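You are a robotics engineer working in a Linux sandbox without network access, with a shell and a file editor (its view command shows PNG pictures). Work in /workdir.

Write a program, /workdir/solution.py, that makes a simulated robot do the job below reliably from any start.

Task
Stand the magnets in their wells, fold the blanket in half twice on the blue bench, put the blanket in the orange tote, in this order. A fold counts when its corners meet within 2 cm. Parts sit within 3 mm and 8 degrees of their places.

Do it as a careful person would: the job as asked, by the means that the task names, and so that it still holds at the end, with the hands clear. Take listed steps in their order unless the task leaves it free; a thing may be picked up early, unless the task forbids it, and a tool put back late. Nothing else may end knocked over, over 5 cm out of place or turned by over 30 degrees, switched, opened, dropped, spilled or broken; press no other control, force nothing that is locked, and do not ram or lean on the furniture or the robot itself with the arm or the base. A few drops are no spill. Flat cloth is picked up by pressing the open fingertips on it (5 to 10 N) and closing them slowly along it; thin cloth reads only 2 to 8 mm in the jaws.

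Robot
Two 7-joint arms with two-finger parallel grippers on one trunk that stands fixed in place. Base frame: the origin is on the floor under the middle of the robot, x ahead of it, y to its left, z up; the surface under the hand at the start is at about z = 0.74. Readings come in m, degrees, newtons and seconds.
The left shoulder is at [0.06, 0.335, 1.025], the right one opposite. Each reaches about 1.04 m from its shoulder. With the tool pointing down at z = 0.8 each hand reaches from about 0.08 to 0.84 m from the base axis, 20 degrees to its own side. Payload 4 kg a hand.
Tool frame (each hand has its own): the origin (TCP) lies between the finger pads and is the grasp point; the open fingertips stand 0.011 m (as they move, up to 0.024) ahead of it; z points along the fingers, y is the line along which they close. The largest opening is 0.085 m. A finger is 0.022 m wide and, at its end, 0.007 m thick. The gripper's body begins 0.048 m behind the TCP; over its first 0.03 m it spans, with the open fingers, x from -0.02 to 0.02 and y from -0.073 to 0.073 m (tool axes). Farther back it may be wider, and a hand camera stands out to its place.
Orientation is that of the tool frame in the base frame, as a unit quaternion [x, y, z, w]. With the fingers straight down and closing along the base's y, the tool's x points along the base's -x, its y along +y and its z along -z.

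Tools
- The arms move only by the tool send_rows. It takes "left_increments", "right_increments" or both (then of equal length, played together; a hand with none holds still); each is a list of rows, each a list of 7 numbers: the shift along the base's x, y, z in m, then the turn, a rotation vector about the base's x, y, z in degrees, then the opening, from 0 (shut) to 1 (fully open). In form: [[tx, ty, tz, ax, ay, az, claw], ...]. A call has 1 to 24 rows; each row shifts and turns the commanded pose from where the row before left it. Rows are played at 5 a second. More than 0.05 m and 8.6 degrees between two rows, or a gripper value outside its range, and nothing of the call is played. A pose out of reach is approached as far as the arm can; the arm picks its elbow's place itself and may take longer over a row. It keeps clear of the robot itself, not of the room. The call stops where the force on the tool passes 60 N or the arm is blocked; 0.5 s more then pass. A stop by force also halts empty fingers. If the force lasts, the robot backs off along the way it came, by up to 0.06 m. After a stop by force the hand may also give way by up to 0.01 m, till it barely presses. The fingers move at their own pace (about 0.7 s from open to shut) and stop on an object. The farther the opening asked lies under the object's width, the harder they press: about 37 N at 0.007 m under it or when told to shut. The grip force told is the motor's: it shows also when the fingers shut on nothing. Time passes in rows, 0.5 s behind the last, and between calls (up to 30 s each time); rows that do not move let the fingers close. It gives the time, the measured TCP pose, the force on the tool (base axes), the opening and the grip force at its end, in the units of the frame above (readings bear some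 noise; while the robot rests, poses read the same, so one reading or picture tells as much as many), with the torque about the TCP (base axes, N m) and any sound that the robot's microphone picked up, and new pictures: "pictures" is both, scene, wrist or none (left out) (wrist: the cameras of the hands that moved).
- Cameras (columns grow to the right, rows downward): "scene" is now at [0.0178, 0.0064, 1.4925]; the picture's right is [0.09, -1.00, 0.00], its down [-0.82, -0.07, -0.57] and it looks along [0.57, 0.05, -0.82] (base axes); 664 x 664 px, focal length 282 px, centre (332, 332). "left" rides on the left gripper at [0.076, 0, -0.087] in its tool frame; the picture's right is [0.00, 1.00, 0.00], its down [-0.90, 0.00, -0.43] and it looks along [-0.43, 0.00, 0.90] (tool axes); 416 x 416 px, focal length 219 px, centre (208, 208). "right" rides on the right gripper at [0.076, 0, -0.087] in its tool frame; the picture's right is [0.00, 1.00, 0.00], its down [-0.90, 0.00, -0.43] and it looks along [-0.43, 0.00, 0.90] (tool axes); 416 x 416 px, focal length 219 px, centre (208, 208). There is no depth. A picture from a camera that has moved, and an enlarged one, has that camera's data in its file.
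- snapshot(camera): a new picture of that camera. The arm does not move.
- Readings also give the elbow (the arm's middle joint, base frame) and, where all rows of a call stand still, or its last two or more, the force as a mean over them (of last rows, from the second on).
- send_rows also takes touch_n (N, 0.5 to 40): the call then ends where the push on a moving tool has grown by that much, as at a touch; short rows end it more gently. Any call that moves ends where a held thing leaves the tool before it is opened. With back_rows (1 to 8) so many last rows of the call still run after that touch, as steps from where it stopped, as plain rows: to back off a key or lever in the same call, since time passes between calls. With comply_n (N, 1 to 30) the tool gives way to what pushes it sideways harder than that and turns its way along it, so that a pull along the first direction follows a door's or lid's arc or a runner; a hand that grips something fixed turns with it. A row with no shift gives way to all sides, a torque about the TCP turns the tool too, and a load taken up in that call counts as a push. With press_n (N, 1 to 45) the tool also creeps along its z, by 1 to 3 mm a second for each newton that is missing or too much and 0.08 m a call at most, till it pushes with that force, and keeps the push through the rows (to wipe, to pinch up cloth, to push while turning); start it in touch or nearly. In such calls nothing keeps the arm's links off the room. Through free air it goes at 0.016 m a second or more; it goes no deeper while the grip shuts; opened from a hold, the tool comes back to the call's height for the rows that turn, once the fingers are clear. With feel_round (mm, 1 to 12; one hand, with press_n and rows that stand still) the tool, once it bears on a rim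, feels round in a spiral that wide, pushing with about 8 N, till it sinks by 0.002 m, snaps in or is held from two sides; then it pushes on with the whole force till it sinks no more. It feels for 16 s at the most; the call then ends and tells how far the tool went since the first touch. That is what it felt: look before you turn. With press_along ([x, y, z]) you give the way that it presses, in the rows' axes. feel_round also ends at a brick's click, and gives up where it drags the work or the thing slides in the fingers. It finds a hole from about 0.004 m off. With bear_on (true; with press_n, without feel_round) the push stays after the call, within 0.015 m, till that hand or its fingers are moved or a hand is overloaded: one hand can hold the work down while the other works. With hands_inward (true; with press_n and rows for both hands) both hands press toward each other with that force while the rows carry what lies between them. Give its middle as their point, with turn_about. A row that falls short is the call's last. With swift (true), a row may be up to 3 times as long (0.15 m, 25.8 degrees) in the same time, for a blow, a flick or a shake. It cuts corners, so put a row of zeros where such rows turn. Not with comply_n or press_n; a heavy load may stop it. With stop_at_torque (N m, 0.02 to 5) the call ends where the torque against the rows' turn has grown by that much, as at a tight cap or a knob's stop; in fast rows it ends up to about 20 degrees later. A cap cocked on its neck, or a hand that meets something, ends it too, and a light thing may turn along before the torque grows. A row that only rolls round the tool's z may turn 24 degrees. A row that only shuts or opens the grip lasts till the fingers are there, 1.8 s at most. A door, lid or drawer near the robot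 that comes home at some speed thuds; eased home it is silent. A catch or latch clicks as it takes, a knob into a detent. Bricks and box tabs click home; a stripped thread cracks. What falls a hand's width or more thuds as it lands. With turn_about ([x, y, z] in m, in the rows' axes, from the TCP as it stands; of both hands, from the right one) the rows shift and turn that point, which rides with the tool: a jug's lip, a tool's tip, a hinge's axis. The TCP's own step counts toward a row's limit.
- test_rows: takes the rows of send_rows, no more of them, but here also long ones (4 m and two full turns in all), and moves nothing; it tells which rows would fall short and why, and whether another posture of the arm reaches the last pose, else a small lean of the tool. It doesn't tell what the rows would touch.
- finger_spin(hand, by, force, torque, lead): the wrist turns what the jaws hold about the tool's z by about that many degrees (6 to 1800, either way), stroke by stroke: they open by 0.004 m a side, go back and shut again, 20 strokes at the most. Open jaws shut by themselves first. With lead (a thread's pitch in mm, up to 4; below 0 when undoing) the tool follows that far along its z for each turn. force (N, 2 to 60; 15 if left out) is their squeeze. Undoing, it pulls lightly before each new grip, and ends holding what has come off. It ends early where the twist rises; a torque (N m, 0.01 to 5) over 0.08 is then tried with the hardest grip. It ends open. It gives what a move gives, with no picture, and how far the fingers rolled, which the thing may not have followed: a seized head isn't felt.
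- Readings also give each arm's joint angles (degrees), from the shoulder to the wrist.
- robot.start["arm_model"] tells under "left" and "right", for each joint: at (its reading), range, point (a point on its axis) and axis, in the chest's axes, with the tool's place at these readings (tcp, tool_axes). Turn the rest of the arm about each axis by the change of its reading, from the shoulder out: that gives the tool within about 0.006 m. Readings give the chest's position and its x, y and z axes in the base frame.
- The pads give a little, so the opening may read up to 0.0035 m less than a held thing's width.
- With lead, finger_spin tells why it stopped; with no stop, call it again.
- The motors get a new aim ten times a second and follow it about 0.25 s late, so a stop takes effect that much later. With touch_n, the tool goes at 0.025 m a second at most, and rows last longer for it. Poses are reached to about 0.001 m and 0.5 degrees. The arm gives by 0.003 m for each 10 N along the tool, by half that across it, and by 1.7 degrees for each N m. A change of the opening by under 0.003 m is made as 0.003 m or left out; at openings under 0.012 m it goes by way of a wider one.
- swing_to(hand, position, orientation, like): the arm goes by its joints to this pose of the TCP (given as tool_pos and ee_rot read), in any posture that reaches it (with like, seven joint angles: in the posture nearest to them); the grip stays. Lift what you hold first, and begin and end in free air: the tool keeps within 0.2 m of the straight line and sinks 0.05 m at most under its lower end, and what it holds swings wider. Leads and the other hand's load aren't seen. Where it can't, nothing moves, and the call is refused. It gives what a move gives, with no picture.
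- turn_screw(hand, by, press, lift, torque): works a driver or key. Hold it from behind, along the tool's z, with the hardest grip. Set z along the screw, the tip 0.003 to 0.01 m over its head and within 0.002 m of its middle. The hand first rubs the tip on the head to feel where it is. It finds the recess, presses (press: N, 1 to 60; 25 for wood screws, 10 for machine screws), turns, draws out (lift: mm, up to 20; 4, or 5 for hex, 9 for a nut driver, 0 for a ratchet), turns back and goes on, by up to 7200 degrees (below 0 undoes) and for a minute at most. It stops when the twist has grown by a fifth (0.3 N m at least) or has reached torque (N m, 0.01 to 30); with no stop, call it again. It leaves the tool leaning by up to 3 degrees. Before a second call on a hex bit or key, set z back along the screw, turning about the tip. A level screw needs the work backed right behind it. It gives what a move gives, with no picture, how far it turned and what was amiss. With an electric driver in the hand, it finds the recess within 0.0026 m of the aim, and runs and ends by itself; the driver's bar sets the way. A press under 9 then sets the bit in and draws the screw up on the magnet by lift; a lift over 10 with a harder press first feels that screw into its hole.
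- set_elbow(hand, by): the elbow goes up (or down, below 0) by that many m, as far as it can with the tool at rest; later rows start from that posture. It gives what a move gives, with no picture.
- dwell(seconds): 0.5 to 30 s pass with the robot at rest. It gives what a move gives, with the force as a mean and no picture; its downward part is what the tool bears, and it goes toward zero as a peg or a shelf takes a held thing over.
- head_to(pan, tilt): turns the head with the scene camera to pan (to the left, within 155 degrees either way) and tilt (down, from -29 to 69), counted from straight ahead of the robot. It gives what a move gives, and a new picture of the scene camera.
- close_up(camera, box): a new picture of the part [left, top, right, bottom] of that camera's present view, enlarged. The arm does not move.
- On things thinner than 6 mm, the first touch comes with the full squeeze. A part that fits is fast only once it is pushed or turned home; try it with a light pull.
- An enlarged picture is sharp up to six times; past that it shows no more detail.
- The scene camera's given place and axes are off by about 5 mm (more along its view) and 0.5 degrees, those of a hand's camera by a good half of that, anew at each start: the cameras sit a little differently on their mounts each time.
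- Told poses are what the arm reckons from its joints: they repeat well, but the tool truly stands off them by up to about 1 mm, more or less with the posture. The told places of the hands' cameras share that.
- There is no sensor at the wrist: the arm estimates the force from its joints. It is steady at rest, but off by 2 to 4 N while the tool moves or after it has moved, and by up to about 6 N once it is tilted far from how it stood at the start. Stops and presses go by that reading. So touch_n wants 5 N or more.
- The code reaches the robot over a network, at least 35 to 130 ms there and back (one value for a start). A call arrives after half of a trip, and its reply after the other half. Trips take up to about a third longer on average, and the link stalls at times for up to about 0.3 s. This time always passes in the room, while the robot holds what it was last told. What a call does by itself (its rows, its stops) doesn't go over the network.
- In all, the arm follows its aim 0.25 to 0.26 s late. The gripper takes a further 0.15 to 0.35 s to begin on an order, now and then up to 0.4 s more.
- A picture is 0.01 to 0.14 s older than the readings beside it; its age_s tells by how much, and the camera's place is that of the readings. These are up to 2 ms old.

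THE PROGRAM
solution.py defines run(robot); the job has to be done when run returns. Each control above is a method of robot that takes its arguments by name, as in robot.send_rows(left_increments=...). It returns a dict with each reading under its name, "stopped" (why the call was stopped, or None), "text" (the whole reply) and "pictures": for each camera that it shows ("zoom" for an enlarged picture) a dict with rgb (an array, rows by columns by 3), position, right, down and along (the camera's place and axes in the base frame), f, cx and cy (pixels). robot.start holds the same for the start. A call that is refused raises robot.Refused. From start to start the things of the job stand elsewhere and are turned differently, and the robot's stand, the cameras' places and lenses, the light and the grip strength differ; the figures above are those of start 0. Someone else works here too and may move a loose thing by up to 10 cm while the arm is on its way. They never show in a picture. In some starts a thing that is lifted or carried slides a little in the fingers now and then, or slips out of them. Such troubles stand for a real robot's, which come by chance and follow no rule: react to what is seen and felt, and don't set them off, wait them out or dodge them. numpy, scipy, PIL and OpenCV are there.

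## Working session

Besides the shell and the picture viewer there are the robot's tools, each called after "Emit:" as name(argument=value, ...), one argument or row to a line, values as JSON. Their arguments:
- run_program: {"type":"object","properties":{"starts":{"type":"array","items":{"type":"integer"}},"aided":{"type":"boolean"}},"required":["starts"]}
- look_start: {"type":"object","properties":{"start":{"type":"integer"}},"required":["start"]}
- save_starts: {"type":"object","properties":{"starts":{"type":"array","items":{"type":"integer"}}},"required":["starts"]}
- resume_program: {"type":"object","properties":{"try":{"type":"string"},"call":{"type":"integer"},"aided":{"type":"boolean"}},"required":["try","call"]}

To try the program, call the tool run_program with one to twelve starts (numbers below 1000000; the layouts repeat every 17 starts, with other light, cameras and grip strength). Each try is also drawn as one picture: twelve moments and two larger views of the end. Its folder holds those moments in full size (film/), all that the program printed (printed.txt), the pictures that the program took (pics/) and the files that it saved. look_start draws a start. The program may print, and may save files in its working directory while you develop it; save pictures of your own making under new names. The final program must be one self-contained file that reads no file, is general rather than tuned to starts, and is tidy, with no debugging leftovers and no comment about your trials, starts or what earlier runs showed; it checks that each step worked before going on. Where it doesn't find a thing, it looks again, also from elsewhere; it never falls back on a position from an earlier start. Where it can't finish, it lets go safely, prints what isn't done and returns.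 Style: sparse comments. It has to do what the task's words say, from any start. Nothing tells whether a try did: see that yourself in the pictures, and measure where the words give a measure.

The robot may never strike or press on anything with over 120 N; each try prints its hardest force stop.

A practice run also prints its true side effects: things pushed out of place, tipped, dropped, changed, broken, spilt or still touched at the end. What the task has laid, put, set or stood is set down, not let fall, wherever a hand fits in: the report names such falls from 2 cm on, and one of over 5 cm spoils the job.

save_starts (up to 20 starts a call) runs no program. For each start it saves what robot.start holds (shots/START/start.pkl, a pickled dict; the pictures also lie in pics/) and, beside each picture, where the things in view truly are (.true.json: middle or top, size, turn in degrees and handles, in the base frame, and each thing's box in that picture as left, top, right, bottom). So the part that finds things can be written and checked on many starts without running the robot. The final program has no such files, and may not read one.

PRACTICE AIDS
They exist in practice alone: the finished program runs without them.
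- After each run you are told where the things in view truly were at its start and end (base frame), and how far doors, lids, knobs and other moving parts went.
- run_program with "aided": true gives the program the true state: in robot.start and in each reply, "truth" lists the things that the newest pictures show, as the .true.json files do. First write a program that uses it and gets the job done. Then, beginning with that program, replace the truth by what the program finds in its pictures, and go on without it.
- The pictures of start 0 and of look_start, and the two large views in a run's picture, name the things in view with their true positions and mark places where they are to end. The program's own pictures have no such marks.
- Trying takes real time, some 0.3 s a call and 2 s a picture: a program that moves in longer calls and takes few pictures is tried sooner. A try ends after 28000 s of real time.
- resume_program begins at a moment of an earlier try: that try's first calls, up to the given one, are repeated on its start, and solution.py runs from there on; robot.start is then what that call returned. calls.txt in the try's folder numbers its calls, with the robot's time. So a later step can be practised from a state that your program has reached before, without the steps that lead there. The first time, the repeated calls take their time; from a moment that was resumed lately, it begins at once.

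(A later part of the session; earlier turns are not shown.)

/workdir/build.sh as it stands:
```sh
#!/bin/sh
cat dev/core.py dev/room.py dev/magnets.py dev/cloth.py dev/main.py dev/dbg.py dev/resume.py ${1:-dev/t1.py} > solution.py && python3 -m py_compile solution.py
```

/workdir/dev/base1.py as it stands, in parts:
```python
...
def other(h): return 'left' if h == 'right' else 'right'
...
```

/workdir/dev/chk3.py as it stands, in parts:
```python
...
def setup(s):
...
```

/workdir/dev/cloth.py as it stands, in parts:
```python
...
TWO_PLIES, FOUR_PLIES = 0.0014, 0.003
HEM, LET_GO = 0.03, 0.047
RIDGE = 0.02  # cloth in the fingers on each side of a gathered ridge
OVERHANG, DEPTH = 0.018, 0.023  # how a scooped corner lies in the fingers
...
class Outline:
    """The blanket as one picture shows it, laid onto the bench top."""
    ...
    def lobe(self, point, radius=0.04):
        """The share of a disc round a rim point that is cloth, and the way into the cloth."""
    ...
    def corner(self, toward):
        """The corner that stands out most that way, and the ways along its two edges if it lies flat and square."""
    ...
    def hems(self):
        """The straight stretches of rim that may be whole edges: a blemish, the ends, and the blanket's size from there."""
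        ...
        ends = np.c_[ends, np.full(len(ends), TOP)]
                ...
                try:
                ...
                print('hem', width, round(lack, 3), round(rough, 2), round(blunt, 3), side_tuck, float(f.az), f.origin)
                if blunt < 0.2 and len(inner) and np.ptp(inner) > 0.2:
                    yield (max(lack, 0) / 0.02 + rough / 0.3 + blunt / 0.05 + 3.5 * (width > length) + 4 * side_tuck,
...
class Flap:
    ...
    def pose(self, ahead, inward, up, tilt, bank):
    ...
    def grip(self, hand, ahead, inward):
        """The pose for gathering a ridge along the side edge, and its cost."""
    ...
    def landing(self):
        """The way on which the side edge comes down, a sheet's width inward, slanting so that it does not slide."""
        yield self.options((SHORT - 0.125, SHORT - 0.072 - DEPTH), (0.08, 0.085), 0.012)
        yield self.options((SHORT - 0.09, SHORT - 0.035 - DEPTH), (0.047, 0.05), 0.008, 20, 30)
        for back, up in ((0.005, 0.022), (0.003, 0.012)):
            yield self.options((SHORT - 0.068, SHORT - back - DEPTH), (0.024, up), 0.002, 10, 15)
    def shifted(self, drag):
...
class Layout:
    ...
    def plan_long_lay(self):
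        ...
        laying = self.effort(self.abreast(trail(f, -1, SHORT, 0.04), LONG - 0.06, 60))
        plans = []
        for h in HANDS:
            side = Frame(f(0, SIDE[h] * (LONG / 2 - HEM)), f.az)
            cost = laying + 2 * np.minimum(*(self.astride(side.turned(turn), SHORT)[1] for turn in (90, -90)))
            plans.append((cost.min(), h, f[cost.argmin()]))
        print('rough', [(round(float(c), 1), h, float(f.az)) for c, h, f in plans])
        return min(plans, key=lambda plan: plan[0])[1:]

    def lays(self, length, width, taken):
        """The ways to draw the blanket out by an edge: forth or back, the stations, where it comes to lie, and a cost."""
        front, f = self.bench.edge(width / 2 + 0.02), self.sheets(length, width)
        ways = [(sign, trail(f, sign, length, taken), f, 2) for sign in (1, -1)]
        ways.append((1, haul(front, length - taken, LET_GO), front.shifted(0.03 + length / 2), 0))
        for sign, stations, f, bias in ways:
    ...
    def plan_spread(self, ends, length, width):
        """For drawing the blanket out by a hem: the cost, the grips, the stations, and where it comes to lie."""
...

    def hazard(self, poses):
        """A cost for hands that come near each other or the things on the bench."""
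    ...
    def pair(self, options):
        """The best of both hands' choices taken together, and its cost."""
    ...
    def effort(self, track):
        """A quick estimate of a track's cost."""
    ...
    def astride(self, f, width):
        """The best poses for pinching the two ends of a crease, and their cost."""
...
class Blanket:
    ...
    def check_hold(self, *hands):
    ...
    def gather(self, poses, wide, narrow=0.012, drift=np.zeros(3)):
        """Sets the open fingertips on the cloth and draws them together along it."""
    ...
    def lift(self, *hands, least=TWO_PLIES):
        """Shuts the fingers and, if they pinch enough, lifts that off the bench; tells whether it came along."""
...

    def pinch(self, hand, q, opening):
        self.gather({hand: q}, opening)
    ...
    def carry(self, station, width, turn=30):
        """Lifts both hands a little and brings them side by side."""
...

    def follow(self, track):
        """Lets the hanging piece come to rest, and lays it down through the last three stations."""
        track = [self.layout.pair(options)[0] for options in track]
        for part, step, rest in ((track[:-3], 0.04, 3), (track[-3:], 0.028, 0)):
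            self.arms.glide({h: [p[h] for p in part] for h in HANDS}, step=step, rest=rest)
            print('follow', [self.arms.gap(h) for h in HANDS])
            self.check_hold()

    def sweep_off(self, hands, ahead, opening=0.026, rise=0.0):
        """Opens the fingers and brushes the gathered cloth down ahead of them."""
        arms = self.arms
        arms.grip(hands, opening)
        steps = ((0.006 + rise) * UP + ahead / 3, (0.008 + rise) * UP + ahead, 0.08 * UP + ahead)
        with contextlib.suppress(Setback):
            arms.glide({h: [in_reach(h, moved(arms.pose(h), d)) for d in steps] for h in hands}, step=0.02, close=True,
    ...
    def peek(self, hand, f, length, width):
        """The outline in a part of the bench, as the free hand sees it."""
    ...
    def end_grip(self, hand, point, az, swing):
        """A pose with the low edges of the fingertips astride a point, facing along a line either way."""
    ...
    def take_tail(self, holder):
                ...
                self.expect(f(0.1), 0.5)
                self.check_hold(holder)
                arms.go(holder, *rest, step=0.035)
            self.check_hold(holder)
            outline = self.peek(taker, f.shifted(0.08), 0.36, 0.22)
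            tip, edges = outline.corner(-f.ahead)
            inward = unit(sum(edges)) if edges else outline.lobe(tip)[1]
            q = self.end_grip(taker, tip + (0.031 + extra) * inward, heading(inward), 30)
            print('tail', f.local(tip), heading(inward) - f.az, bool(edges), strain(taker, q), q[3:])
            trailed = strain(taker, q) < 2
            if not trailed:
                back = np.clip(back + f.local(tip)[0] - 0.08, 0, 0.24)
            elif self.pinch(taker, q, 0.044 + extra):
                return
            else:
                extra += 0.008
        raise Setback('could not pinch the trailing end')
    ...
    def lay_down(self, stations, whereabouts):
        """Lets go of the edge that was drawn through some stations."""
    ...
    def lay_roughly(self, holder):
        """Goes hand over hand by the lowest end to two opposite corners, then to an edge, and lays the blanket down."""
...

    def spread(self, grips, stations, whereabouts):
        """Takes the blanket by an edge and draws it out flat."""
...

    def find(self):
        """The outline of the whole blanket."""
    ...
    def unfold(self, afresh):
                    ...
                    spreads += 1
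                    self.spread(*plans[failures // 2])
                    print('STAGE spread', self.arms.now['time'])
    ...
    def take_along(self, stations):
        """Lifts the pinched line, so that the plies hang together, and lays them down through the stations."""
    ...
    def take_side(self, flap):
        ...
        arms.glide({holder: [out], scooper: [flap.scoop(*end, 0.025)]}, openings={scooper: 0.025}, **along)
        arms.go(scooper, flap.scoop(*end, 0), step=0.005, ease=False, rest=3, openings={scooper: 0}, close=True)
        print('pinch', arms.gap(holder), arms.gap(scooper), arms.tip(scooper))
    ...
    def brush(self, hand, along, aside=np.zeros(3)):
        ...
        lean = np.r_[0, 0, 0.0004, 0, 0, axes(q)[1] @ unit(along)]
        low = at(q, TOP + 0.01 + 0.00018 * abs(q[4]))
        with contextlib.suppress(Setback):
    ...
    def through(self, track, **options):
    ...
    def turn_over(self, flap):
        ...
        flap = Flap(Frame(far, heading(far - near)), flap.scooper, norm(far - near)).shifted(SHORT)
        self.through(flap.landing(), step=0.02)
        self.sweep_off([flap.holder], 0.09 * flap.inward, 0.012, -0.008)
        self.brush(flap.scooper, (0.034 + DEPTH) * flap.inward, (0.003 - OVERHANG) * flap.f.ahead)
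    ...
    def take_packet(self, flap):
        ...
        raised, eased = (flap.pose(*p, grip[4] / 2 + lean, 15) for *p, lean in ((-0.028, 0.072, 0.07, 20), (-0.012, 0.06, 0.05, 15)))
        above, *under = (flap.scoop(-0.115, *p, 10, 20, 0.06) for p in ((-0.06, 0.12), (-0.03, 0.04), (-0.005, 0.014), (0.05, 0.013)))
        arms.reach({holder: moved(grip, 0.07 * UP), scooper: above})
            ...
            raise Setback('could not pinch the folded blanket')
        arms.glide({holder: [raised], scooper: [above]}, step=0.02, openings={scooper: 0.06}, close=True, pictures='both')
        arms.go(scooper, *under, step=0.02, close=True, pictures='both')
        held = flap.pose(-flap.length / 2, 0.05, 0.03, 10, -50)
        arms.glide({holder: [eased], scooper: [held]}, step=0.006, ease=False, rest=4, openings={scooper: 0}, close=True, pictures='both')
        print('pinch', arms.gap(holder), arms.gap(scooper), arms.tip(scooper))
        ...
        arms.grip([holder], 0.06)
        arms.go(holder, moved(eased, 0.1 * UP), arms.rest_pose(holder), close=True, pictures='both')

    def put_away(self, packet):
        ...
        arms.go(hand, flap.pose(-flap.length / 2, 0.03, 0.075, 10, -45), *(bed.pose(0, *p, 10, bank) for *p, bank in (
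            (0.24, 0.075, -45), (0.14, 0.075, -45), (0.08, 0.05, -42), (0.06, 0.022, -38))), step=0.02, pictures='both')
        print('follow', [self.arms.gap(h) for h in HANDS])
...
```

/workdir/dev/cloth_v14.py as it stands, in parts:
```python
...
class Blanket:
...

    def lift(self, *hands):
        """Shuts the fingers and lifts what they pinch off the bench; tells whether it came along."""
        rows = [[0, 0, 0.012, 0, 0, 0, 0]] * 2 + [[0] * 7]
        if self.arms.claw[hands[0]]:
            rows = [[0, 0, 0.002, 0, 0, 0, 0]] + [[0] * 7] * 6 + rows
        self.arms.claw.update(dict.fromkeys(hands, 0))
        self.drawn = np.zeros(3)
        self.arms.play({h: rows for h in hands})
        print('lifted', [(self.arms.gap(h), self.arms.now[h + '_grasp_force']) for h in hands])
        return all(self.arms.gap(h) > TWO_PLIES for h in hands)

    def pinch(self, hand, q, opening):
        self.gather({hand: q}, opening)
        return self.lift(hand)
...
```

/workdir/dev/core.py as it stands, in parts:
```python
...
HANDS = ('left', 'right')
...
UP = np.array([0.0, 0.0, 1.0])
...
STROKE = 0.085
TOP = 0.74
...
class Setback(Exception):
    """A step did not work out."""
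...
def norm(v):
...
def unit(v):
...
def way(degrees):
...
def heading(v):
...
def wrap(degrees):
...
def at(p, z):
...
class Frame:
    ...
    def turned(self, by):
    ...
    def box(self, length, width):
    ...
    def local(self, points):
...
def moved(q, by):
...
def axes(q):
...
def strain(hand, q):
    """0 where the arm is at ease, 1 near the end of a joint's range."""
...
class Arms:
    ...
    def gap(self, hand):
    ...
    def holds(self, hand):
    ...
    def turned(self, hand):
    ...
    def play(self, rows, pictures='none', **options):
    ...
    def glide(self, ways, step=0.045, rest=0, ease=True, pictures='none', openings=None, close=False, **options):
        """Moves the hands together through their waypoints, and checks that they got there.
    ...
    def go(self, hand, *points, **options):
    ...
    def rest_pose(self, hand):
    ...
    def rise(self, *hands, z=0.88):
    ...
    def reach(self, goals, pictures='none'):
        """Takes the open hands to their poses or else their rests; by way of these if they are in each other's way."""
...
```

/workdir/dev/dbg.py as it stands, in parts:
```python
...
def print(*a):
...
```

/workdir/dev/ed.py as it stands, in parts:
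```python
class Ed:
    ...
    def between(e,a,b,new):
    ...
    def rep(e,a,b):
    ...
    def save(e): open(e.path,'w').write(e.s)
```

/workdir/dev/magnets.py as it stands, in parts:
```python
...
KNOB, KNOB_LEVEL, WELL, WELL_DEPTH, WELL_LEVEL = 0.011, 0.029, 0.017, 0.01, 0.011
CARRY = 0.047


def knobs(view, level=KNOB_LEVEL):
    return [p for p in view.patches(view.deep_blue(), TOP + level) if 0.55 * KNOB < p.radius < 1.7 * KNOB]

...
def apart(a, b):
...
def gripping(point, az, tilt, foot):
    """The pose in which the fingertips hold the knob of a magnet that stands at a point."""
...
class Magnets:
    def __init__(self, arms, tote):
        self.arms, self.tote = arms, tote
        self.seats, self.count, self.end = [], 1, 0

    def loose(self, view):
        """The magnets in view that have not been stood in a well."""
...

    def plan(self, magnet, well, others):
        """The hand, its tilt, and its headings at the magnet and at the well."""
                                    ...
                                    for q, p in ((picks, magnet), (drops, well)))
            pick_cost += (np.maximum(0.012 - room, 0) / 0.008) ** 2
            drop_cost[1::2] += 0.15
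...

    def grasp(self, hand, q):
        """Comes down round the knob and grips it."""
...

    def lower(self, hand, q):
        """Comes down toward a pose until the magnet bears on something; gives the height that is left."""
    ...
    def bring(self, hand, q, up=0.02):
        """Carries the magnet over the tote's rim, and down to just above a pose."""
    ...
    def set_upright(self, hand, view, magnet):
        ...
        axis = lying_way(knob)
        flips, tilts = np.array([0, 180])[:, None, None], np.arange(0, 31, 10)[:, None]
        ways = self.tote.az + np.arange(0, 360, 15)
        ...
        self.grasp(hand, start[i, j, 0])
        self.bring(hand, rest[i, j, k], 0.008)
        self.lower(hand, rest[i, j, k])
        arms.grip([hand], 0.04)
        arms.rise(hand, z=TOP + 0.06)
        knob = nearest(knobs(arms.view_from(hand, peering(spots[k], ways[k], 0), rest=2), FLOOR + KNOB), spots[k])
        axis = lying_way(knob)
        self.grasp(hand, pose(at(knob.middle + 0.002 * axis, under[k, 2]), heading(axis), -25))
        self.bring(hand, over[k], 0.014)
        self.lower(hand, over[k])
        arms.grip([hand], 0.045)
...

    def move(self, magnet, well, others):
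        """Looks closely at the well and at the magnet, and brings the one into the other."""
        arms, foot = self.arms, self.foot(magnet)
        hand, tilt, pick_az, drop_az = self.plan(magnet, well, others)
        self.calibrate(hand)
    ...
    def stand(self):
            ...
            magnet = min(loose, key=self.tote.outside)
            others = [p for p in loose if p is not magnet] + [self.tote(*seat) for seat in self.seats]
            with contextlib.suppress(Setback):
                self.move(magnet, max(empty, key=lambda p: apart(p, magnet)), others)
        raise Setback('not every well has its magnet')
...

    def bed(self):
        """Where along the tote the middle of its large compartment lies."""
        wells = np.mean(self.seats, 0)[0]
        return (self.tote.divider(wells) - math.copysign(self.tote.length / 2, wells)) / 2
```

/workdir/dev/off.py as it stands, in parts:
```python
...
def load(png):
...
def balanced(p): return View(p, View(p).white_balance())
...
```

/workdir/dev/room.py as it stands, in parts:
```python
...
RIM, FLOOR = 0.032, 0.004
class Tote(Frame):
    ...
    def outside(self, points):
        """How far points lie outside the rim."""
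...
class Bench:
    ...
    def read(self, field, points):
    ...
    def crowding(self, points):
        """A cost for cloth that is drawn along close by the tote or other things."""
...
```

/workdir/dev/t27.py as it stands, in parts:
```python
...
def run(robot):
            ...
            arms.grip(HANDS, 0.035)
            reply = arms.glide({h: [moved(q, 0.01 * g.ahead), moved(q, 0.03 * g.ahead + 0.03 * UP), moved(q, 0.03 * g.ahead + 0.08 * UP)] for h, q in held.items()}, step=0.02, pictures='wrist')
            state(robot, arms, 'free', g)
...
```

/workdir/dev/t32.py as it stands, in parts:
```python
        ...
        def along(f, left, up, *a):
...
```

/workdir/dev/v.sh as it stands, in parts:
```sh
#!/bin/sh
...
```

View /workdir/v/a.png

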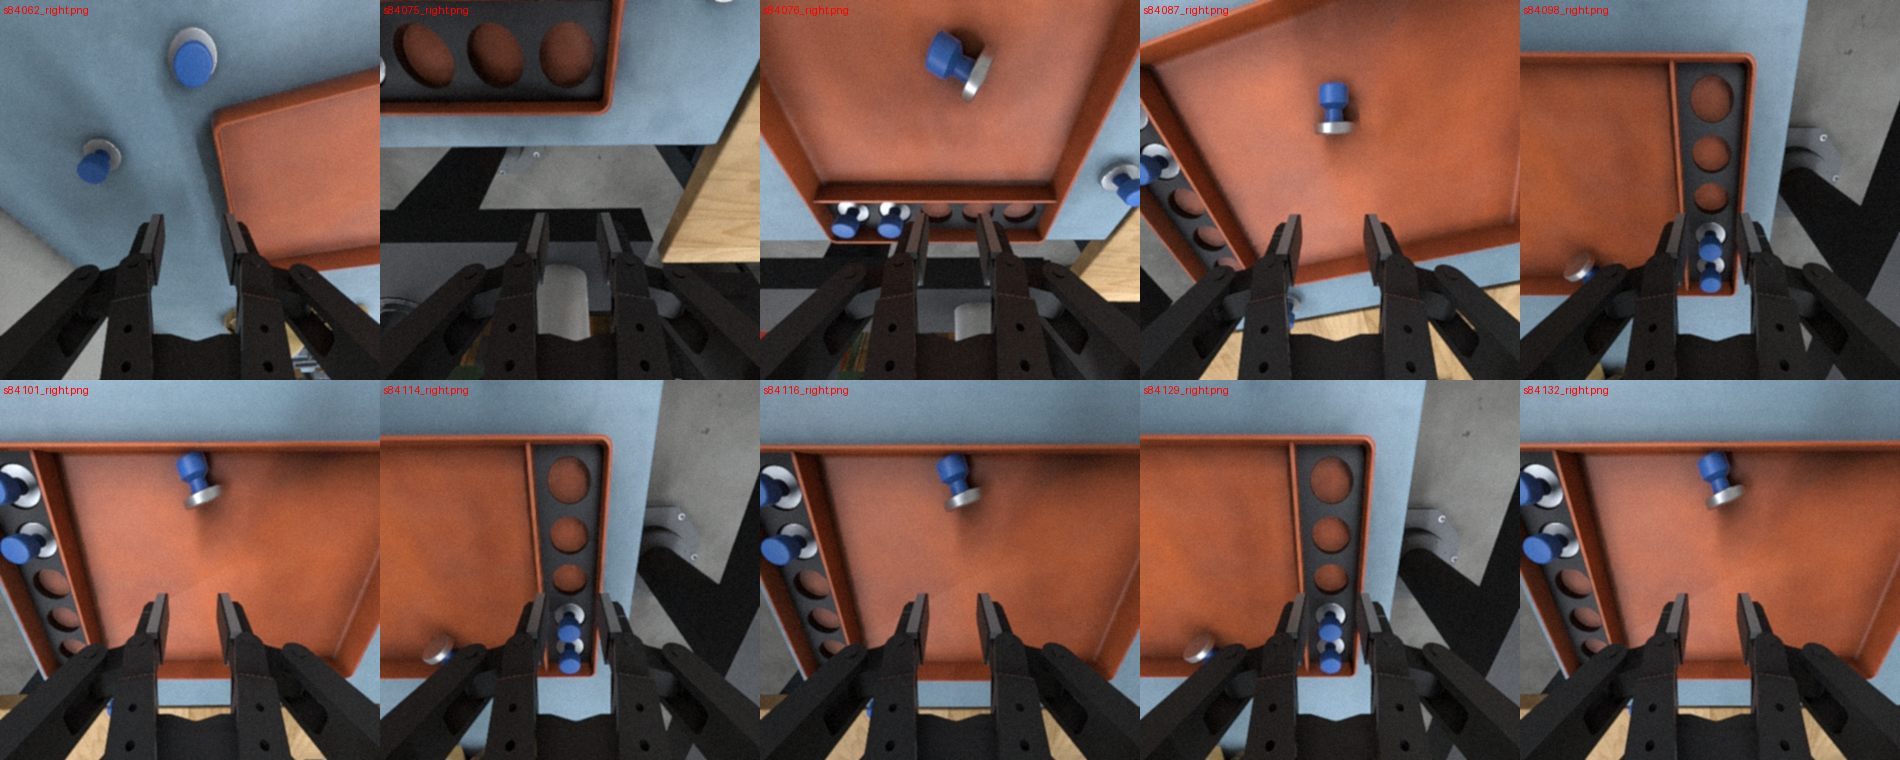

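```bash
cd /workdir && dev/v.sh 089_start53 200 | sed -n '/take_side/,/RES fold2/p' | sed 's/F\[[^]]*\]//g' | tail -42; python3 -c "
import json
for t in json.load(open([f for f in __import__('glob').glob('shots/0/**/*scene*.true.json',recursive=True)][0])):
    print(t) if 'magnet' in str(t)[:60] else None
" | head -3 | cut -c1-500; grep -n 'least\|FOUR_PLIES\|TWO_PLIES' dev/cloth.py
```

```text
[10] stroke<gather<take_side t=217.5   | l [0.6579 0.2148 0.7354]  gap 0.0633 g3.2 
[11] stroke<gather<take_side t=219.7   | l [0.6587 0.2354 0.7418]  gap 0.0115 g1.0 
     c [[0.453, 0.536, 0.741], [0.456, 0.179, 0.741], [0.455, 0.172, 0.741], [0.448, 0.527, 0.741]] open 0.48 top 0.768
## pinch [(0.0115, 7.8)]
[12] lift<take_side t=221.2   | l [0.6577 0.2368 0.7416]  gap 0.0032 g29.8 
     c [[0.453, 0.536, 0.741], [0.455, 0.179, 0.741], [0.454, 0.172, 0.741], [0.448, 0.527, 0.741]] open 0.48 top 0.768
## lifted [(0.0032, 29.8)]
[13] lift<take_side t=222.2   | l [0.6559 0.2375 0.7614]  gap 0.0032 g29.8 
## lifted [(0.0032, 29.8)]
[14] take_side t=224.4   | l [0.6157 0.2321 0.8409]  gap 0.0032 g29.6 
     c [[0.47, 0.53, 0.741], [0.448, 0.175, 0.741], [0.446, 0.168, 0.741], [0.464, 0.522, 0.741]] open 0.44 top 0.855
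## found [0.4436 0.1691 0.74  ] 0.010493983852855882 -0.01389276004257992
[16] take_side t=228.4   | r [0.5413 0.1737 0.7675]  gap 0.0591 g0.0 
     c [[0.47, 0.53, 0.741], [0.447, 0.175, 0.741], [0.446, 0.168, 0.741], [0.464, 0.522, 0.741]] open 0.44 top 0.854
[17] take_side t=231.5   | r [0.5439 0.233  0.7663]  gap 0.0591 g0.0 
     c [[0.471, 0.53, 0.741], [0.447, 0.175, 0.741], [0.446, 0.168, 0.741], [0.464, 0.522, 0.741]] open 0.44 top 0.854
[18] take_side t=232.9   | l [0.6295 0.2331 0.8146]  gap 0.0032 g30.0  | r [0.5069 0.2235 0.7691]  gap 0.0453 g0.1 
     c [[0.471, 0.53, 0.741], [0.438, 0.176, 0.741], [0.435, 0.169, 0.741], [0.464, 0.522, 0.741]] open 0.45 top 0.829
[19] take_side t=234.9   | l [0.6379 0.2316 0.7802]  gap 0.0032 g29.7  | r [0.4555 0.2069 0.7635]  gap 0.0248 g0.1 
     c [[0.471, 0.53, 0.741], [0.43, 0.185, 0.765], [0.429, 0.178, 0.77], [0.464, 0.522, 0.741]] open 0.46 top 0.795
[20] take_side t=236.7   | r [0.4563 0.1985 0.7542]  gap 0.0028 g29.5 
     c [[0.471, 0.53, 0.741], [0.431, 0.184, 0.766], [0.431, 0.178, 0.772], [0.464, 0.522, 0.741]] open 0.46 top 0.795
## pinch 0.0032 0.0028 [0.4563 0.1985 0.7542]
[21] through<turn_over t=241.8  right+left | l [0.6411 0.1447 0.8344]  gap 0.0028 g29.9  | r [0.4512 0.1483 0.8395]  gap 0.0028 g30.2 
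     c [[0.425, 0.301, 0.741], [0.421, 0.148, 0.845], [0.417, 0.149, 0.852], [0.421, 0.291, 0.741]] open 0.3 top 0.87
## follow [0.0028, 0.0028]
## found [0.6545 0.3154 0.74  ] [0.4254 0.2989 0.74  ] -0.002212156503260315 0.25
[22] through<turn_over t=244.8   | l [0.6451 0.2467 0.7638]  gap 0.0028 g30.2  | r [0.4462 0.2745 0.7528]  gap 0.0028 g29.9 
     c [[0.431, 0.309, 0.741], [0.42, 0.268, 0.768], [0.419, 0.266, 0.776], [0.427, 0.3, 0.742]] open 0.25 top 0.779
## follow [0.0028, 0.0028]
[23] grip<sweep_off<turn_over t=246.2   | l [0.6457 0.2464 0.7643]  gap 0.012 g0.2 
     c [[0.429, 0.308, 0.741], [0.418, 0.268, 0.768], [0.417, 0.267, 0.776], [0.425, 0.299, 0.743]] open 0.25 top 0.778
[24] sweep_off<turn_over t=249.7   | l [0.6388 0.3364 0.8443]  gap 0.026 g0.0 
     c [[0.429, 0.308, 0.741], [0.419, 0.268, 0.768], [0.417, 0.266, 0.776], [0.425, 0.299, 0.743]] open 0.25 top 0.779
[25] brush<turn_over t=251.2   | r [0.4438 0.2946 0.7538]  gap 0.0405 g0.1 
     c [[0.429, 0.312, 0.741], [0.422, 0.306, 0.747], [0.417, 0.316, 0.748], [0.424, 0.303, 0.743]] open 0.26 top 0.768
[26] brush<turn_over t=253.0   | r [0.4247 0.3303 0.7975]  gap 0.0405 g0.1 
     c [[0.423, 0.338, 0.741], [0.417, 0.34, 0.746], [0.412, 0.343, 0.745], [0.418, 0.329, 0.742]] open 0.26 top 0.768
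[27] rise<turn_over t=254.6   | l [0.639  0.3365 0.8601]  gap 0.026 g0.1  | r [0.4246 0.3303 0.8602]  gap 0.0405 g0.0 
[28] reach t=258.7  scene+right+left | l [0.4345 0.6652 1.06  ]  gap 0.0851 g0.0  | r [ 0.5579 -0.2771  1.0598]  gap 0.0851 g0.0 
[30] close_up zoom t=None  zoom
## RES fold2 [[6, 0, -3], [0, 3, 2], [-5, 6, 1], [0, -9, -2]] worst 16 mid [418, 338, 744] [0.0851, 0.0851] 0.768 0.26
9:TWO_PLIES, FOUR_PLIES = 0.0014, 0.003
52:    shift, turn = optimize.least_squares(misfit, [0, 0], x_scale=[0.001, 0.2], gtol=1e-14).x
111:        fit = optimize.least_squares(lambda x: x[0] + x[1] * left[near] - ahead[near], [np.median(ahead[near]), 0],
413:    def lift(self, *hands, least=TWO_PLIES):
417:        for rows, gap in (([[0, 0, 0.002, 0, 0, 0, 0]] + [[0] * 7] * 4, least), ([[0, 0, 0.012, 0, 0, 0, 0]] * 2, TWO_PLIES)):
779:        if min(map(arms.gap, HANDS)) < TWO_PLIES:
864:        if arms.gap(scooper) < FOUR_PLIES:
```

```bash
cd /workdir && f=$(ls shots/0/*.true.json shots/0/pics/*.true.json 2>/dev/null | head -1); python3 -c "
import json,sys
J=json.load(open('$f'))
J=J if isinstance(J,list) else J.get('things',J)
for t in J:
    if 'magnet' in json.dumps(t)[:80]: print(json.dumps(t)[:400])
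" | head -3; cat dev/ed.py dev/chk3.py | head -70
```

```text
{"name": "magnet", "centre": [0.465, -0.28, 0.757], "size": [0.032, 0.032, 0.035], "yaw": -68.0, "tilt": 0, "foot_top_z": [0.74, 0.775]}
{"name": "magnet", "centre": [0.524, -0.27, 0.757], "size": [0.032, 0.032, 0.035], "yaw": -90.0, "tilt": 0, "foot_top_z": [0.74, 0.775]}
{"name": "magnet", "centre": [0.585, -0.275, 0.757], "size": [0.032, 0.032, 0.035], "yaw": -85.0, "tilt": 0, "foot_top_z": [0.74, 0.775], "box": [0, 219, 10, 233]}
class Ed:
    def __init__(e, path): e.path=path; e.s=open(path).read()
    def between(e,a,b,new):
        i=e.s.index(a); j=e.s.index(b,i); e.s=e.s[:i]+new+e.s[j:]
    def rep(e,a,b):
        assert e.s.count(a)==1,(a,e.s.count(a)); e.s=e.s.replace(a,b)
    def save(e): open(e.path,'w').write(e.s)
exec(open('/workdir/dev/off.py').read()); exec(open('/workdir/dev/resume.py').read())
np.set_printoptions(precision=3,suppress=True,linewidth=200,legacy='1.25')
class R: start={}
def setup(s):
    T={t['name']:t for t in truth(s%17)}['tote']
    arms,bench=resumed(R,T['centre'][:2],wrap(T['yaw']+90.0)); return arms,bench
if __name__=='__main__':
  for f,s in (('062_start0/pics/084_left',0),('062_start0/pics/101_left',0),('062_start15/pics/064_left',15),('060_start15/pics/084_left',15),('060_start2/pics/077_left',2)):
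    arms,bench=setup(s); b=Blanket(arms,bench,0.0275); print('==',f)
    o=Outline(balanced(load('runs/'+f+'.png')),bench,bench.tote(0,0.4))
    print('hidden',(~o.view.unscreened(o.rim)).mean())
    try: print(b.flat_corners(o))
    except Setback as e: print(e)
    for bl,*hem in o.hems():
        t=time.time(); p=b.layout.plan_spread(*hem); print('  blemish',bl,'cost',p[0],'%.1fs'%(time.time()-t), bench.tote.local(p[3].mean(0)))
  for s in (2,3,4,15,1,7,9):
    arms,bench=setup(s); tote=bench.tote
    for name,pts in (('tote',tote.shifted(0,RIM).box(0.42,0.3)),('heap',Frame(tote(0.03,0.42),tote.az).box(0.4,0.4)),('rough',Frame(tote(0,0.4),tote.az).box(SHORT+.06,LONG+.06)),('sheet',Frame(tote(0.06,0.33),tote.az).box(LONG+.06,SHORT+.06)),('half',Frame(tote(-0.06,0.33),tote.az).box(LONG/2+.08,SHORT+.08)),('packet',Frame(tote(-0.06,0.27),tote.az).box(LONG/2+.08,SHORT/2+.08))):
        t=time.time(); o={h:sightings(h,pts) for h in HANDS}; h=min(o,key=lambda h:o[h][1].min()); q=o[h][0][o[h][1].argmin()]
        x,y,z=axes(q); rays=pts-(q[:3]+0.076*x-0.111*z); d=rays@(0.9*z-0.43*x); a,b_=screened(rays@y/d,rays@(-0.9*x-0.43*z)/d)
        print(s,name,h,'cost %.1f'%o[h][1].min(),'up %.2f'%(q[2]-TOP),'back %.2f'%apart(q[:3],pts.mean(0)),'turn %d tilt %d'%(wrap(q[3]-outward(h,pts.mean(0))),q[4]),'strain %.1f'%strain(h,q),'out %.2f shade %.2f/%d'%(a.max(),b_.max(),(b_>0).sum()),'%.2fs'%(time.time()-t))
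```

```bash
cd /workdir && cp dev/cloth.py dev/cloth_v089.py && cp dev/magnets.py dev/magnets_v089.py && python3 - <<'E'
exec(open('dev/ed.py').read())
e=Ed('dev/magnets.py')
e.rep("CARRY = 0.047\n", "CARRY = 0.047\n# Grips on a tipped magnet (across the knob, across the base, lengthwise): place along it, turn, opening.\nLYING_GRIPS = [(along, turn + flip, opening) for flip in (0, 180)\n               for along, turn, opening in ((0.004, 0, 0.04), (-0.023, 0, 0.046), (-0.008, 90, 0.052))]\n")
e.rep("        self.seats, self.count, self.end = [], 1, 0\n", "        self.seats, self.count, self.end = [], 1, 0\n        self.others, self.divider, self.blocked = [], 0.0, []\n")
e.between("    def plan(self, magnet", "        plans = []", '''    def crowding(self, q, opening):
        """A cost for fingers that come down by a wall or another magnet, or where they were blocked before."""
        tote, (x, y, z) = self.tote, (a[..., None, :] for a in axes(q))
        ahead, side, out, back = np.array(list(itertools.product((-0.011, 0, 0.011), (-1, 1), (0, 0.01), (0, 0.02)))).T[..., None]
        fingers = q[..., None, :3] + ahead * x + side * (np.asarray(opening)[..., None, None] / 2 + out) * y - back * z
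        divider = abs(tote.local(fingers)[0] - self.divider) + np.maximum(tote.outside(fingers), 0)
        room = np.min([abs(tote.outside(fingers)), divider, *(apart(fingers, p) - KNOB for p in self.others)], 0).min(-1)
        tried = sum((apart(q, b) < 0.008) & (abs(wrap(2 * (q[..., 3] - b[3]))) < 50) for b in self.blocked)
        return (np.maximum(0.012 - room, 0) / 0.008) ** 2 + 2 * tried

    def plan(self, magnet, well):
        """The hand, its tilt, and its headings at the magnet and at the well."""
        tote, tilts = self.tote, np.arange(-25, 41, 5)
        picks = gripping(magnet, (tote.az + np.arange(0, 360, 15))[:, None], tilts, 0)
        drops = gripping(well, (tote.az + np.arange(0, 360, 90))[:, None], tilts, FLOOR)
''')
e.rep("pick_cost += (np.maximum(0.012 - room, 0) / 0.008) ** 2", "pick_cost += self.crowding(picks, 0.036)")
e.between("    def grasp(self", "    def lower", '''    def grasp(self, hand, q, width=2 * KNOB):
        """Comes down round the magnet and grips it."""
        arms = self.arms
        arms.go(hand, moved(q, 0.045 * UP), moved(q, 0.028 * UP))
        arms.go(hand, q, step=0.005, ease=False, touch_n=8)
        if arms.tip(hand)[2] > q[2] + 0.011:
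            self.blocked.append(q)
            raise Setback('something is in the way of the fingers')
        arms.grip([hand], 0)
        print('miss', q[:3] - arms.tip(hand), arms.gap(hand))
        if not KNOB < arms.gap(hand) < 1.2 * width:
            raise Setback('missed the magnet')

''')
e.between("        flips, tilts = np.array([0, 180])", "        self.bring(hand, rest[i, j, k]", '''        along, turns, openings = np.array(LYING_GRIPS).T[..., None, None]
        tilts, ways = np.arange(0, 31, 10)[:, None], self.tote.az + np.arange(0, 360, 15)
        spots = self.tote(0, 0, FLOOR) + 0.06 * way(ways)
        start = pose(at(knob.middle + along[..., None] * axis, TOP + foot + 0.004), heading(axis) + turns, tilts)
        start[..., 2] += KNOB * np.sin(np.radians(tilts))
        rest = pose(spots + along[..., None] * way(ways), ways + turns, tilts)
        rest[..., 2] = start[..., 2] - foot + FLOOR
        under, over = pose(spots + 0.006 * UP, ways, -25), pose(spots + 0.03 * UP, ways, 55)
        cost = sum(self.effort(hand, q) for q in (start, rest, under, over)) + (tilts / 30) ** 2
        cost += 3 * self.crowding(start, openings) + 80 * openings
        i, j, k = np.unravel_index(cost.argmin(), cost.shape)
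        print('upright', cost.min(), i, knob.middle, axis, start[i, j, 0], rest[i, j, k])
        opening = openings[i].item()
        arms.claw[hand] = opening / STROKE
        self.grasp(hand, start[i, j, 0], opening - 0.012)
''')
e.rep("        arms.grip([hand], 0.04)\n        arms.rise(hand, z=TOP + 0.06)\n", "        arms.grip([hand], opening)\n        arms.rise(hand, z=TOP + 0.06)\n        arms.claw[hand] = 0.04 / STROKE\n")
e.rep("        self.bring(hand, over[k], 0.014)\n", "        self.carry(hand, moved(arms.pose(hand), 0.022 * UP), moved(over[k], 0.014 * UP))\n")
e.rep("    def move(self, magnet, well, others):", "    def move(self, magnet, well):")
e.rep("self.plan(magnet, well, others)", "self.plan(magnet, well)")
e.rep("            others = [p for p in loose if p is not magnet] + [self.tote(*seat) for seat in self.seats]\n", "            self.others = [p for p in loose if p is not magnet] + [self.tote(*seat) for seat in self.seats]\n            self.divider = self.tote.divider(self.tote.local(empty[0])[0])\n")
e.rep("max(empty, key=lambda p: apart(p, magnet)), others)", "max(empty, key=lambda p: apart(p, magnet)))")
e.between("    def bed(self)", "\n", "    def bed(self):")
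e.rep('''        wells = np.mean(self.seats, 0)[0]
        return (self.tote.divider(wells) - math.copysign(self.tote.length / 2, wells)) / 2''', '''        wells = np.mean(self.seats, 0)[0]
        return (self.tote.divider(wells) - math.copysign(self.tote.length / 2, wells)) / 2''')
e.save()

e=Ed('dev/cloth.py')
e.between("    def lift(self, *hands", "    def pinch(self", '''    def lift(self, *hands):
        """Shuts the fingers and, if they pinch enough, lifts that off the bench; tells whether it came along."""
        arms = self.arms
        arms.claw.update(dict.fromkeys(hands, 0))
        self.drawn = np.zeros(3)
        for rows in ([[0, 0, 0.002, 0, 0, 0, 0]] + [[0] * 7] * 4, [[0, 0, 0.012, 0, 0, 0, 0]] * 2):
            arms.play({h: rows for h in hands})
            print('lifted', [(self.arms.gap(h), self.arms.now[h + '_grasp_force']) for h in hands])
            if any(arms.gap(h) < TWO_PLIES + 0.0007 * (arms.now[h + '_grasp_force'] < 10) for h in hands):
                return False
        return True

''')
e.between("    def follow(self, track)", "    def sweep_off", '''    def follow(self, track):
        """Lets the hanging piece come to rest, and lays it down through the last three stations, skipping any out of reach."""
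        arms, track = self.arms, [self.layout.pair(options)[0] for options in track]
        for part, step, rest in ((track[:-3], 0.04, 3), (track[-3:], 0.028, 0)):
            while part:
                with contextlib.suppress(Setback):
                    arms.glide({h: [p[h] for p in part] for h in HANDS}, step=step, rest=rest)
                print('follow', [self.arms.gap(h) for h in HANDS])
                self.check_hold()
                part = part[1 + np.argmin([sum(norm(arms.tip(h) - p[h][:3]) for h in HANDS) for p in part]):]
        if any(arms.tip(h)[2] > track[-1][h][2] + 0.03 for h in HANDS):
            raise Setback('could not lay the blanket down')

''')
e.between("            self.check_hold(holder)\n            outline = self.peek(taker", "            elif self.pinch(taker", '''            self.check_hold(holder)
            try:
                outline = self.peek(taker, f.shifted(0.08), 0.36, 0.22)
            except Setback:
                back, trailed = min(back + 0.15, 0.24), False
                continue
            tip, edges = outline.corner(-f.ahead)
            inward = unit(sum(edges)) if edges else outline.lobe(tip)[1]
            q = min((self.end_grip(taker, tip + (0.031 + extra) * inward, heading(inward), swing) for swing in (30, 75)),
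                    key=lambda q: strain(taker, q) > 2)
            print('tail', f.local(tip), heading(inward) - f.az, bool(edges), strain(taker, q), q[3:])
            trailed = strain(taker, q) < 2
            if not trailed:
                back = np.clip(back + f.local(tip)[0] - 0.08, 0, 0.24)
''')
e.between("        plans = []\n        for sign, stations, f, cost in self.lays(length, width, HEM + RIDGE):", "    def hazard", '''        plans = []
        starts = [(hem.turned(90 + 90 * sign), sign) for sign in (1, -1)]
        starts = [(start, sign, *self.astride(start, span)) for start, sign in starts]
        for sign, stations, f, cost in self.lays(length, width, HEM + RIDGE):
            for start, leading, grips, pinching in starts:
                if pinching <= max(min(s[-1] for s in starts), 10):
                    total = cost + 2 * pinching + 6 * (leading != sign) + self.effort(self.track(start, grips, stations))
                    best = total.argmin()
                    plans.append((total[best], grips, [g[best] for g in stations], f[best].box(length + 0.06, width + 0.06)))
        print('spreading', [round(float(plan[0]), 1) for plan in plans])
        return min(plans, key=lambda plan: plan[0])

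''')
e.rep("if blunt < 0.2 and len(inner)", "if blunt < 0.3 and len(inner)")
e.between("    def spread(self, grips", "    def find(self", '''    def spread(self, grips, stations, whereabouts, extra):
        """Takes the blanket by an edge and draws it out flat; if one hand loses it aloft, goes on from the other."""
        arms = self.arms
        arms.reach({h: moved(q, 0.07 * UP) for h, q in grips.items()})
        inward = unit(at(self.whereabouts.mean(0) - (grips['left'] + grips['right'])[:3] / 2, 0))
        self.gather({h: moved(q, extra * inward) for h, q in grips.items()}, 0.044 + extra)
        try:
            self.take_along(stations)
        except Setback:
            holders = [h for h in HANDS if arms.holds(h) and arms.tip(h)[2] > TOP + 0.1]
            if len(holders) != 1:
                raise
            self.lay_roughly(*holders)
        else:
            self.lay_down(stations, whereabouts)

''')
e.rep("self.spread(*plans[failures // 2])", "self.spread(*plans[failures // 2], 0.008 * (failures % 2))")
# fold 2 tweaks
e.rep("for back, up in ((0.005, 0.022), (0.003, 0.012)):", "for back, up in ((0.01, 0.022), (0.008, 0.012)):")
e.rep("SHORT - 0.072 - DEPTH", "SHORT - 0.077 - DEPTH"); e.rep("SHORT - 0.035 - DEPTH", "SHORT - 0.04 - DEPTH")
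e.rep("low = at(q, TOP + 0.01 + 0.00018 * abs(q[4]))", "low = at(q, TOP + 0.0135 + 0.00018 * abs(q[4]))")
e.rep("(-0.005, 0.014), (0.05, 0.013)))", "(-0.005, 0.014), (0.06, 0.013)))")
e.rep("held = flap.pose(-flap.length / 2, 0.05, 0.03, 10, -50)", "held = flap.pose(-flap.length / 2, 0.06, 0.028, 10, -50)")
e.rep("        self.through(flap.landing(), step=0.02)\n", "        landing = list(flap.landing())\n        self.through(landing[:2], step=0.02, pictures='wrist')\n        self.through(landing[2:], step=0.02)\n")
e.rep("step=0.02, openings={scooper: 0.06}, close=True, pictures='both')", "step=0.02, openings={scooper: 0.06}, close=True)")
e.rep("arms.go(scooper, *under, step=0.02, close=True, pictures='both')", "arms.go(scooper, *under, step=0.02, close=True, pictures='wrist')")
e.rep("openings={scooper: 0}, close=True, pictures='both')", "openings={scooper: 0}, close=True)")
e.rep("arms.rest_pose(holder), close=True, pictures='both')", "arms.rest_pose(holder), close=True)")
e.rep("step=0.02, pictures='both')", "step=0.02, pictures='wrist')")
e.save()
E
cat dev/off.py; cat > /tmp/c.py <<'E'
exec(open('/workdir/dev/chk3.py').read().split("if __name__")[0])
for f,s in (('082_start68/pics/159_left',0),('082_start74/pics/140_left',6),('082_start83/pics/143_left',15),('082_start68/pics/311_left',0),('082_start74/pics/196_left',6),('082_start70/pics/168_left',2),('082_start83/pics/221_right',15),('082_start70/pics/183_left',2),('082_start83/pics/237_left',15),('082_start68/pics/212_left',0)):
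    arms,bench=setup(s); b=Blanket(arms,bench,0.0275); print('==',f)
    o=Outline(balanced(load('runs/'+f+'.png')),bench,bench.tote(0,0.4))
    for bl,*hem in o.hems():
        t=time.time(); p=b.layout.plan_spread(*hem); print('  blemish %.1f'%bl,'cost %.1f'%p[0],'%.1fs'%(time.time()-t), np.round(bench.tote.local(p[3].mean(0)),2))
E
python3 /tmp/c.py 2>&1 | grep -v '^rough' | cut -c1-150
```

```text
import sys, json, time, pickle, glob
exec(''.join(open(f'/workdir/dev/{f}.py').read() for f in ('core','room','magnets','cloth')))
from PIL import Image
np.set_printoptions(precision=4,suppress=True,linewidth=200,legacy='1.25')
def start(s): return pickle.load(open(f'/workdir/shots/{s}/start.pkl','rb'))
def truth(s,cam='scene'):
    d=json.load(open(f'/workdir/shots/{s}/pics/000_{cam}.true.json')); return d if isinstance(d,list) else d['things']
def load(png):
    d=json.load(open(png[:-4]+'.json')); d['rgb']=np.array(Image.open(png).convert('RGB')); return d
def balanced(p): return View(p, View(p).white_balance())
def tool_of(p, hand='right'):
    S=start(0); q=S['pictures'][hand]; R0=Rotation.from_quat(S[hand+'_ee_rot']).as_matrix()
    A0=np.array([q['right'],q['down'],q['along']]); A=np.array([p['right'],p['down'],p['along']])
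    R=A.T@A0@R0; off=R0.T@(np.array(q['position'])-S[hand+'_tool_pos'])
    return np.array(p['position'])-R@off, Rotation.from_matrix(R)
def calibrated(run, hand='right'):
    fs=sorted(glob.glob(f'{run}/pics/*_{hand}.png'))[1:]
    gain=View(load(fs[0])).white_balance(); sh=[]
    for f in fs:
        p=load(f); x=View(p).mount_error(*tool_of(p,hand),0.0852)
        if x is not None: sh.append(x)
    return fs,gain,np.array(sh)
== 082_start68/pics/159_left
hem 0.355 0.076 0.23 0.19 False 88.37703390803358 [0.606 0.038 0.74 ]
spreading [8.6, 25.1, 85.3, 114.6, 5.8, 21.2]
  blemish 8.4 cost 5.8 1.2s [0.06 0.36]
== 082_start74/pics/140_left
== 082_start83/pics/143_left
hem 0.355 0.089 1.71 0.085 True -194.74717491082322 [0.928 0.085 0.74 ]
spreading [726.9, 784.2, 725.2]
  blemish 15.8 cost 725.2 0.7s [0.06 0.39]
== 082_start68/pics/311_left
hem 0.355 0.016 0.04 0.049 False -27.05136235173819 [0.561 0.388 0.74 ]
spreading [12.9, 67.1, 10.6]
  blemish 1.9 cost 10.6 0.7s [0.06 0.36]
hem 0.475 0.056 0.07 0.029 True 74.70872103940667 [0.689 0.176 0.74 ]
spreading [32.9, 42.4, 30.9]
  blemish 11.1 cost 30.9 0.8s [-0.    0.41]
hem 0.355 0.051 1.26 0.081 False -186.62615750966614 [0.914 0.273 0.74 ]
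spreading [692.8, 792.6, 690.5]
  blemish 8.4 cost 690.5 0.7s [0.06 0.36]
== 082_start74/pics/196_left
hem 0.355 0.007 0.03 0.021 False -2.7874720495741343 [0.445 0.305 0.74 ]
spreading [14.9, 80.7, 11.4]
  blemish 0.9 cost 11.4 0.9s [0.06 0.36]
hem 0.475 0.016 0.12 0.061 False -267.61383773971454 [0.668 0.14  0.74 ]
spreading [9.4, 19.4, 7.8]
  blemish 5.9 cost 7.8 1.0s [-0.   0.4]
hem 0.355 0.04 0.62 0.041 False -184.23513234589518 [0.91  0.306 0.74 ]
spreading [768.3, 904.7, 766.4]
  blemish 4.9 cost 766.4 0.8s [0.06 0.36]
hem 0.475 0.008 0.49 0.039 False -91.65417447455962 [0.69  0.473 0.74 ]
spreading [335.2, 333.4, 333.6]
  blemish 6.3 cost 333.4 1.2s [0.01 0.4 ]
== 082_start70/pics/168_left
hem 0.355 0.043 0.0 0.025 True 0.4064192102125901 [0.438 0.293 0.74 ]
spreading [15.4, 89.4, 11.9]
  blemish 6.7 cost 11.9 0.8s [0.06 0.36]
hem 0.475 0.008 0.66 0.011 False -267.9417684877118 [0.673 0.143 0.74 ]
spreading [9.7, 20.6, 8.5]
  blemish 6.3 cost 8.5 1.0s [-0.   0.4]
hem 0.475 0.038 0.06 0.052 False -89.1685181107517 [0.66  0.452 0.74 ]
spreading [163.5, 161.3, 162.3]
  blemish 6.7 cost 161.3 1.2s [0.01 0.4 ]
== 082_start83/pics/221_right
hem 0.475 0.04 0.12 0.026 True -89.71292402454722 [0.675 0.237 0.74 ]
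spreading [12.2, 9.1, 10.5]
  blemish 10.4 cost 9.1 1.0s [-0.    0.42]
hem 0.355 0.007 0.4 0.012 False 0.4266427591445847 [0.458 0.06  0.74 ]
spreading [12.2, 35.6, 9.4]
  blemish 1.9 cost 9.4 0.8s [0.06 0.36]
hem 0.355 -0.004 0.33 0.207 False -268.4786109040434 [ 0.643 -0.11   0.74 ]
spreading [10.2, 19.3, 47.1, 40.5, 8.0, 15.5]
  blemish 5.3 cost 8.0 1.4s [0.06 0.44]
hem 0.355 0.049 0.17 0.062 False -179.59994766309262 [0.897 0.084 0.74 ]
spreading [511.0, 558.1, 508.5]
  blemish 4.3 cost 508.5 0.7s [0.06 0.36]
== 082_start70/pics/183_left
hem 0.475 0.007 0.0 0.029 False -1.201188674207529 [0.487 0.349 0.74 ]
spreading [14.6, 13.0, 12.6]
  blemish 4.4 cost 12.6 1.0s [-0.   0.4]
hem 0.355 0.073 0.04 0.032 True 88.39274700930645 [0.626 0.109 0.74 ]
spreading [9.6, 30.0, 105.3, 174.8, 6.5, 24.9]
  blemish 8.4 cost 6.5 1.6s [0.06 0.36]
hem 0.475 -0.005 0.05 0.005 False -179.98608425869293 [0.768 0.346 0.74 ]
spreading [24.3, 36.6, 22.8]
  blemish 3.8 cost 22.8 1.0s [-0.   0.4]
hem 0.355 0.077 0.05 0.015 True -90.05089027736024 [0.631 0.585 0.74 ]
spreading [1040.2, 1125.1, 1037.9]
  blemish 8.4 cost 1037.9 1.0s [0.06 0.35]
== 082_start83/pics/237_left
hem 0.355 0.037 0.89 0.13 False -88.38535022050516 [0.594 0.376 0.74 ]
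spreading [17.2, 45.5, 15.4]
  blemish 7.4 cost 15.4 0.9s [0.06 0.42]
hem 0.355 0.057 1.46 0.257 False -1.0275199992413775 [0.439 0.22  0.74 ]
spreading [13.2, 42.0, 10.6]
  blemish 12.8 cost 10.6 0.7s [0.06 0.36]
hem 0.475 0.025 0.18 0.134 True -178.47814406391115 [0.782 0.134 0.74 ]
spreading [7.5, 17.9, 5.7]
  blemish 12.0 cost 5.7 0.8s [-0.    0.41]
== 082_start68/pics/212_left
hem 0.355 0.059 1.15 0.028 True -1.9606698568208003 [0.456 0.229 0.74 ]
spreading [15.5, 76.2, 12.3]
  blemish 11.4 cost 12.3 0.7s [0.06 0.36]
hem 0.475 0.011 0.34 0.031 False 87.92792587448778 [0.684 0.072 0.74 ]
spreading [7.5, 17.6, 5.5]
  blemish 5.8 cost 5.5 0.8s [-0.    0.41]
```

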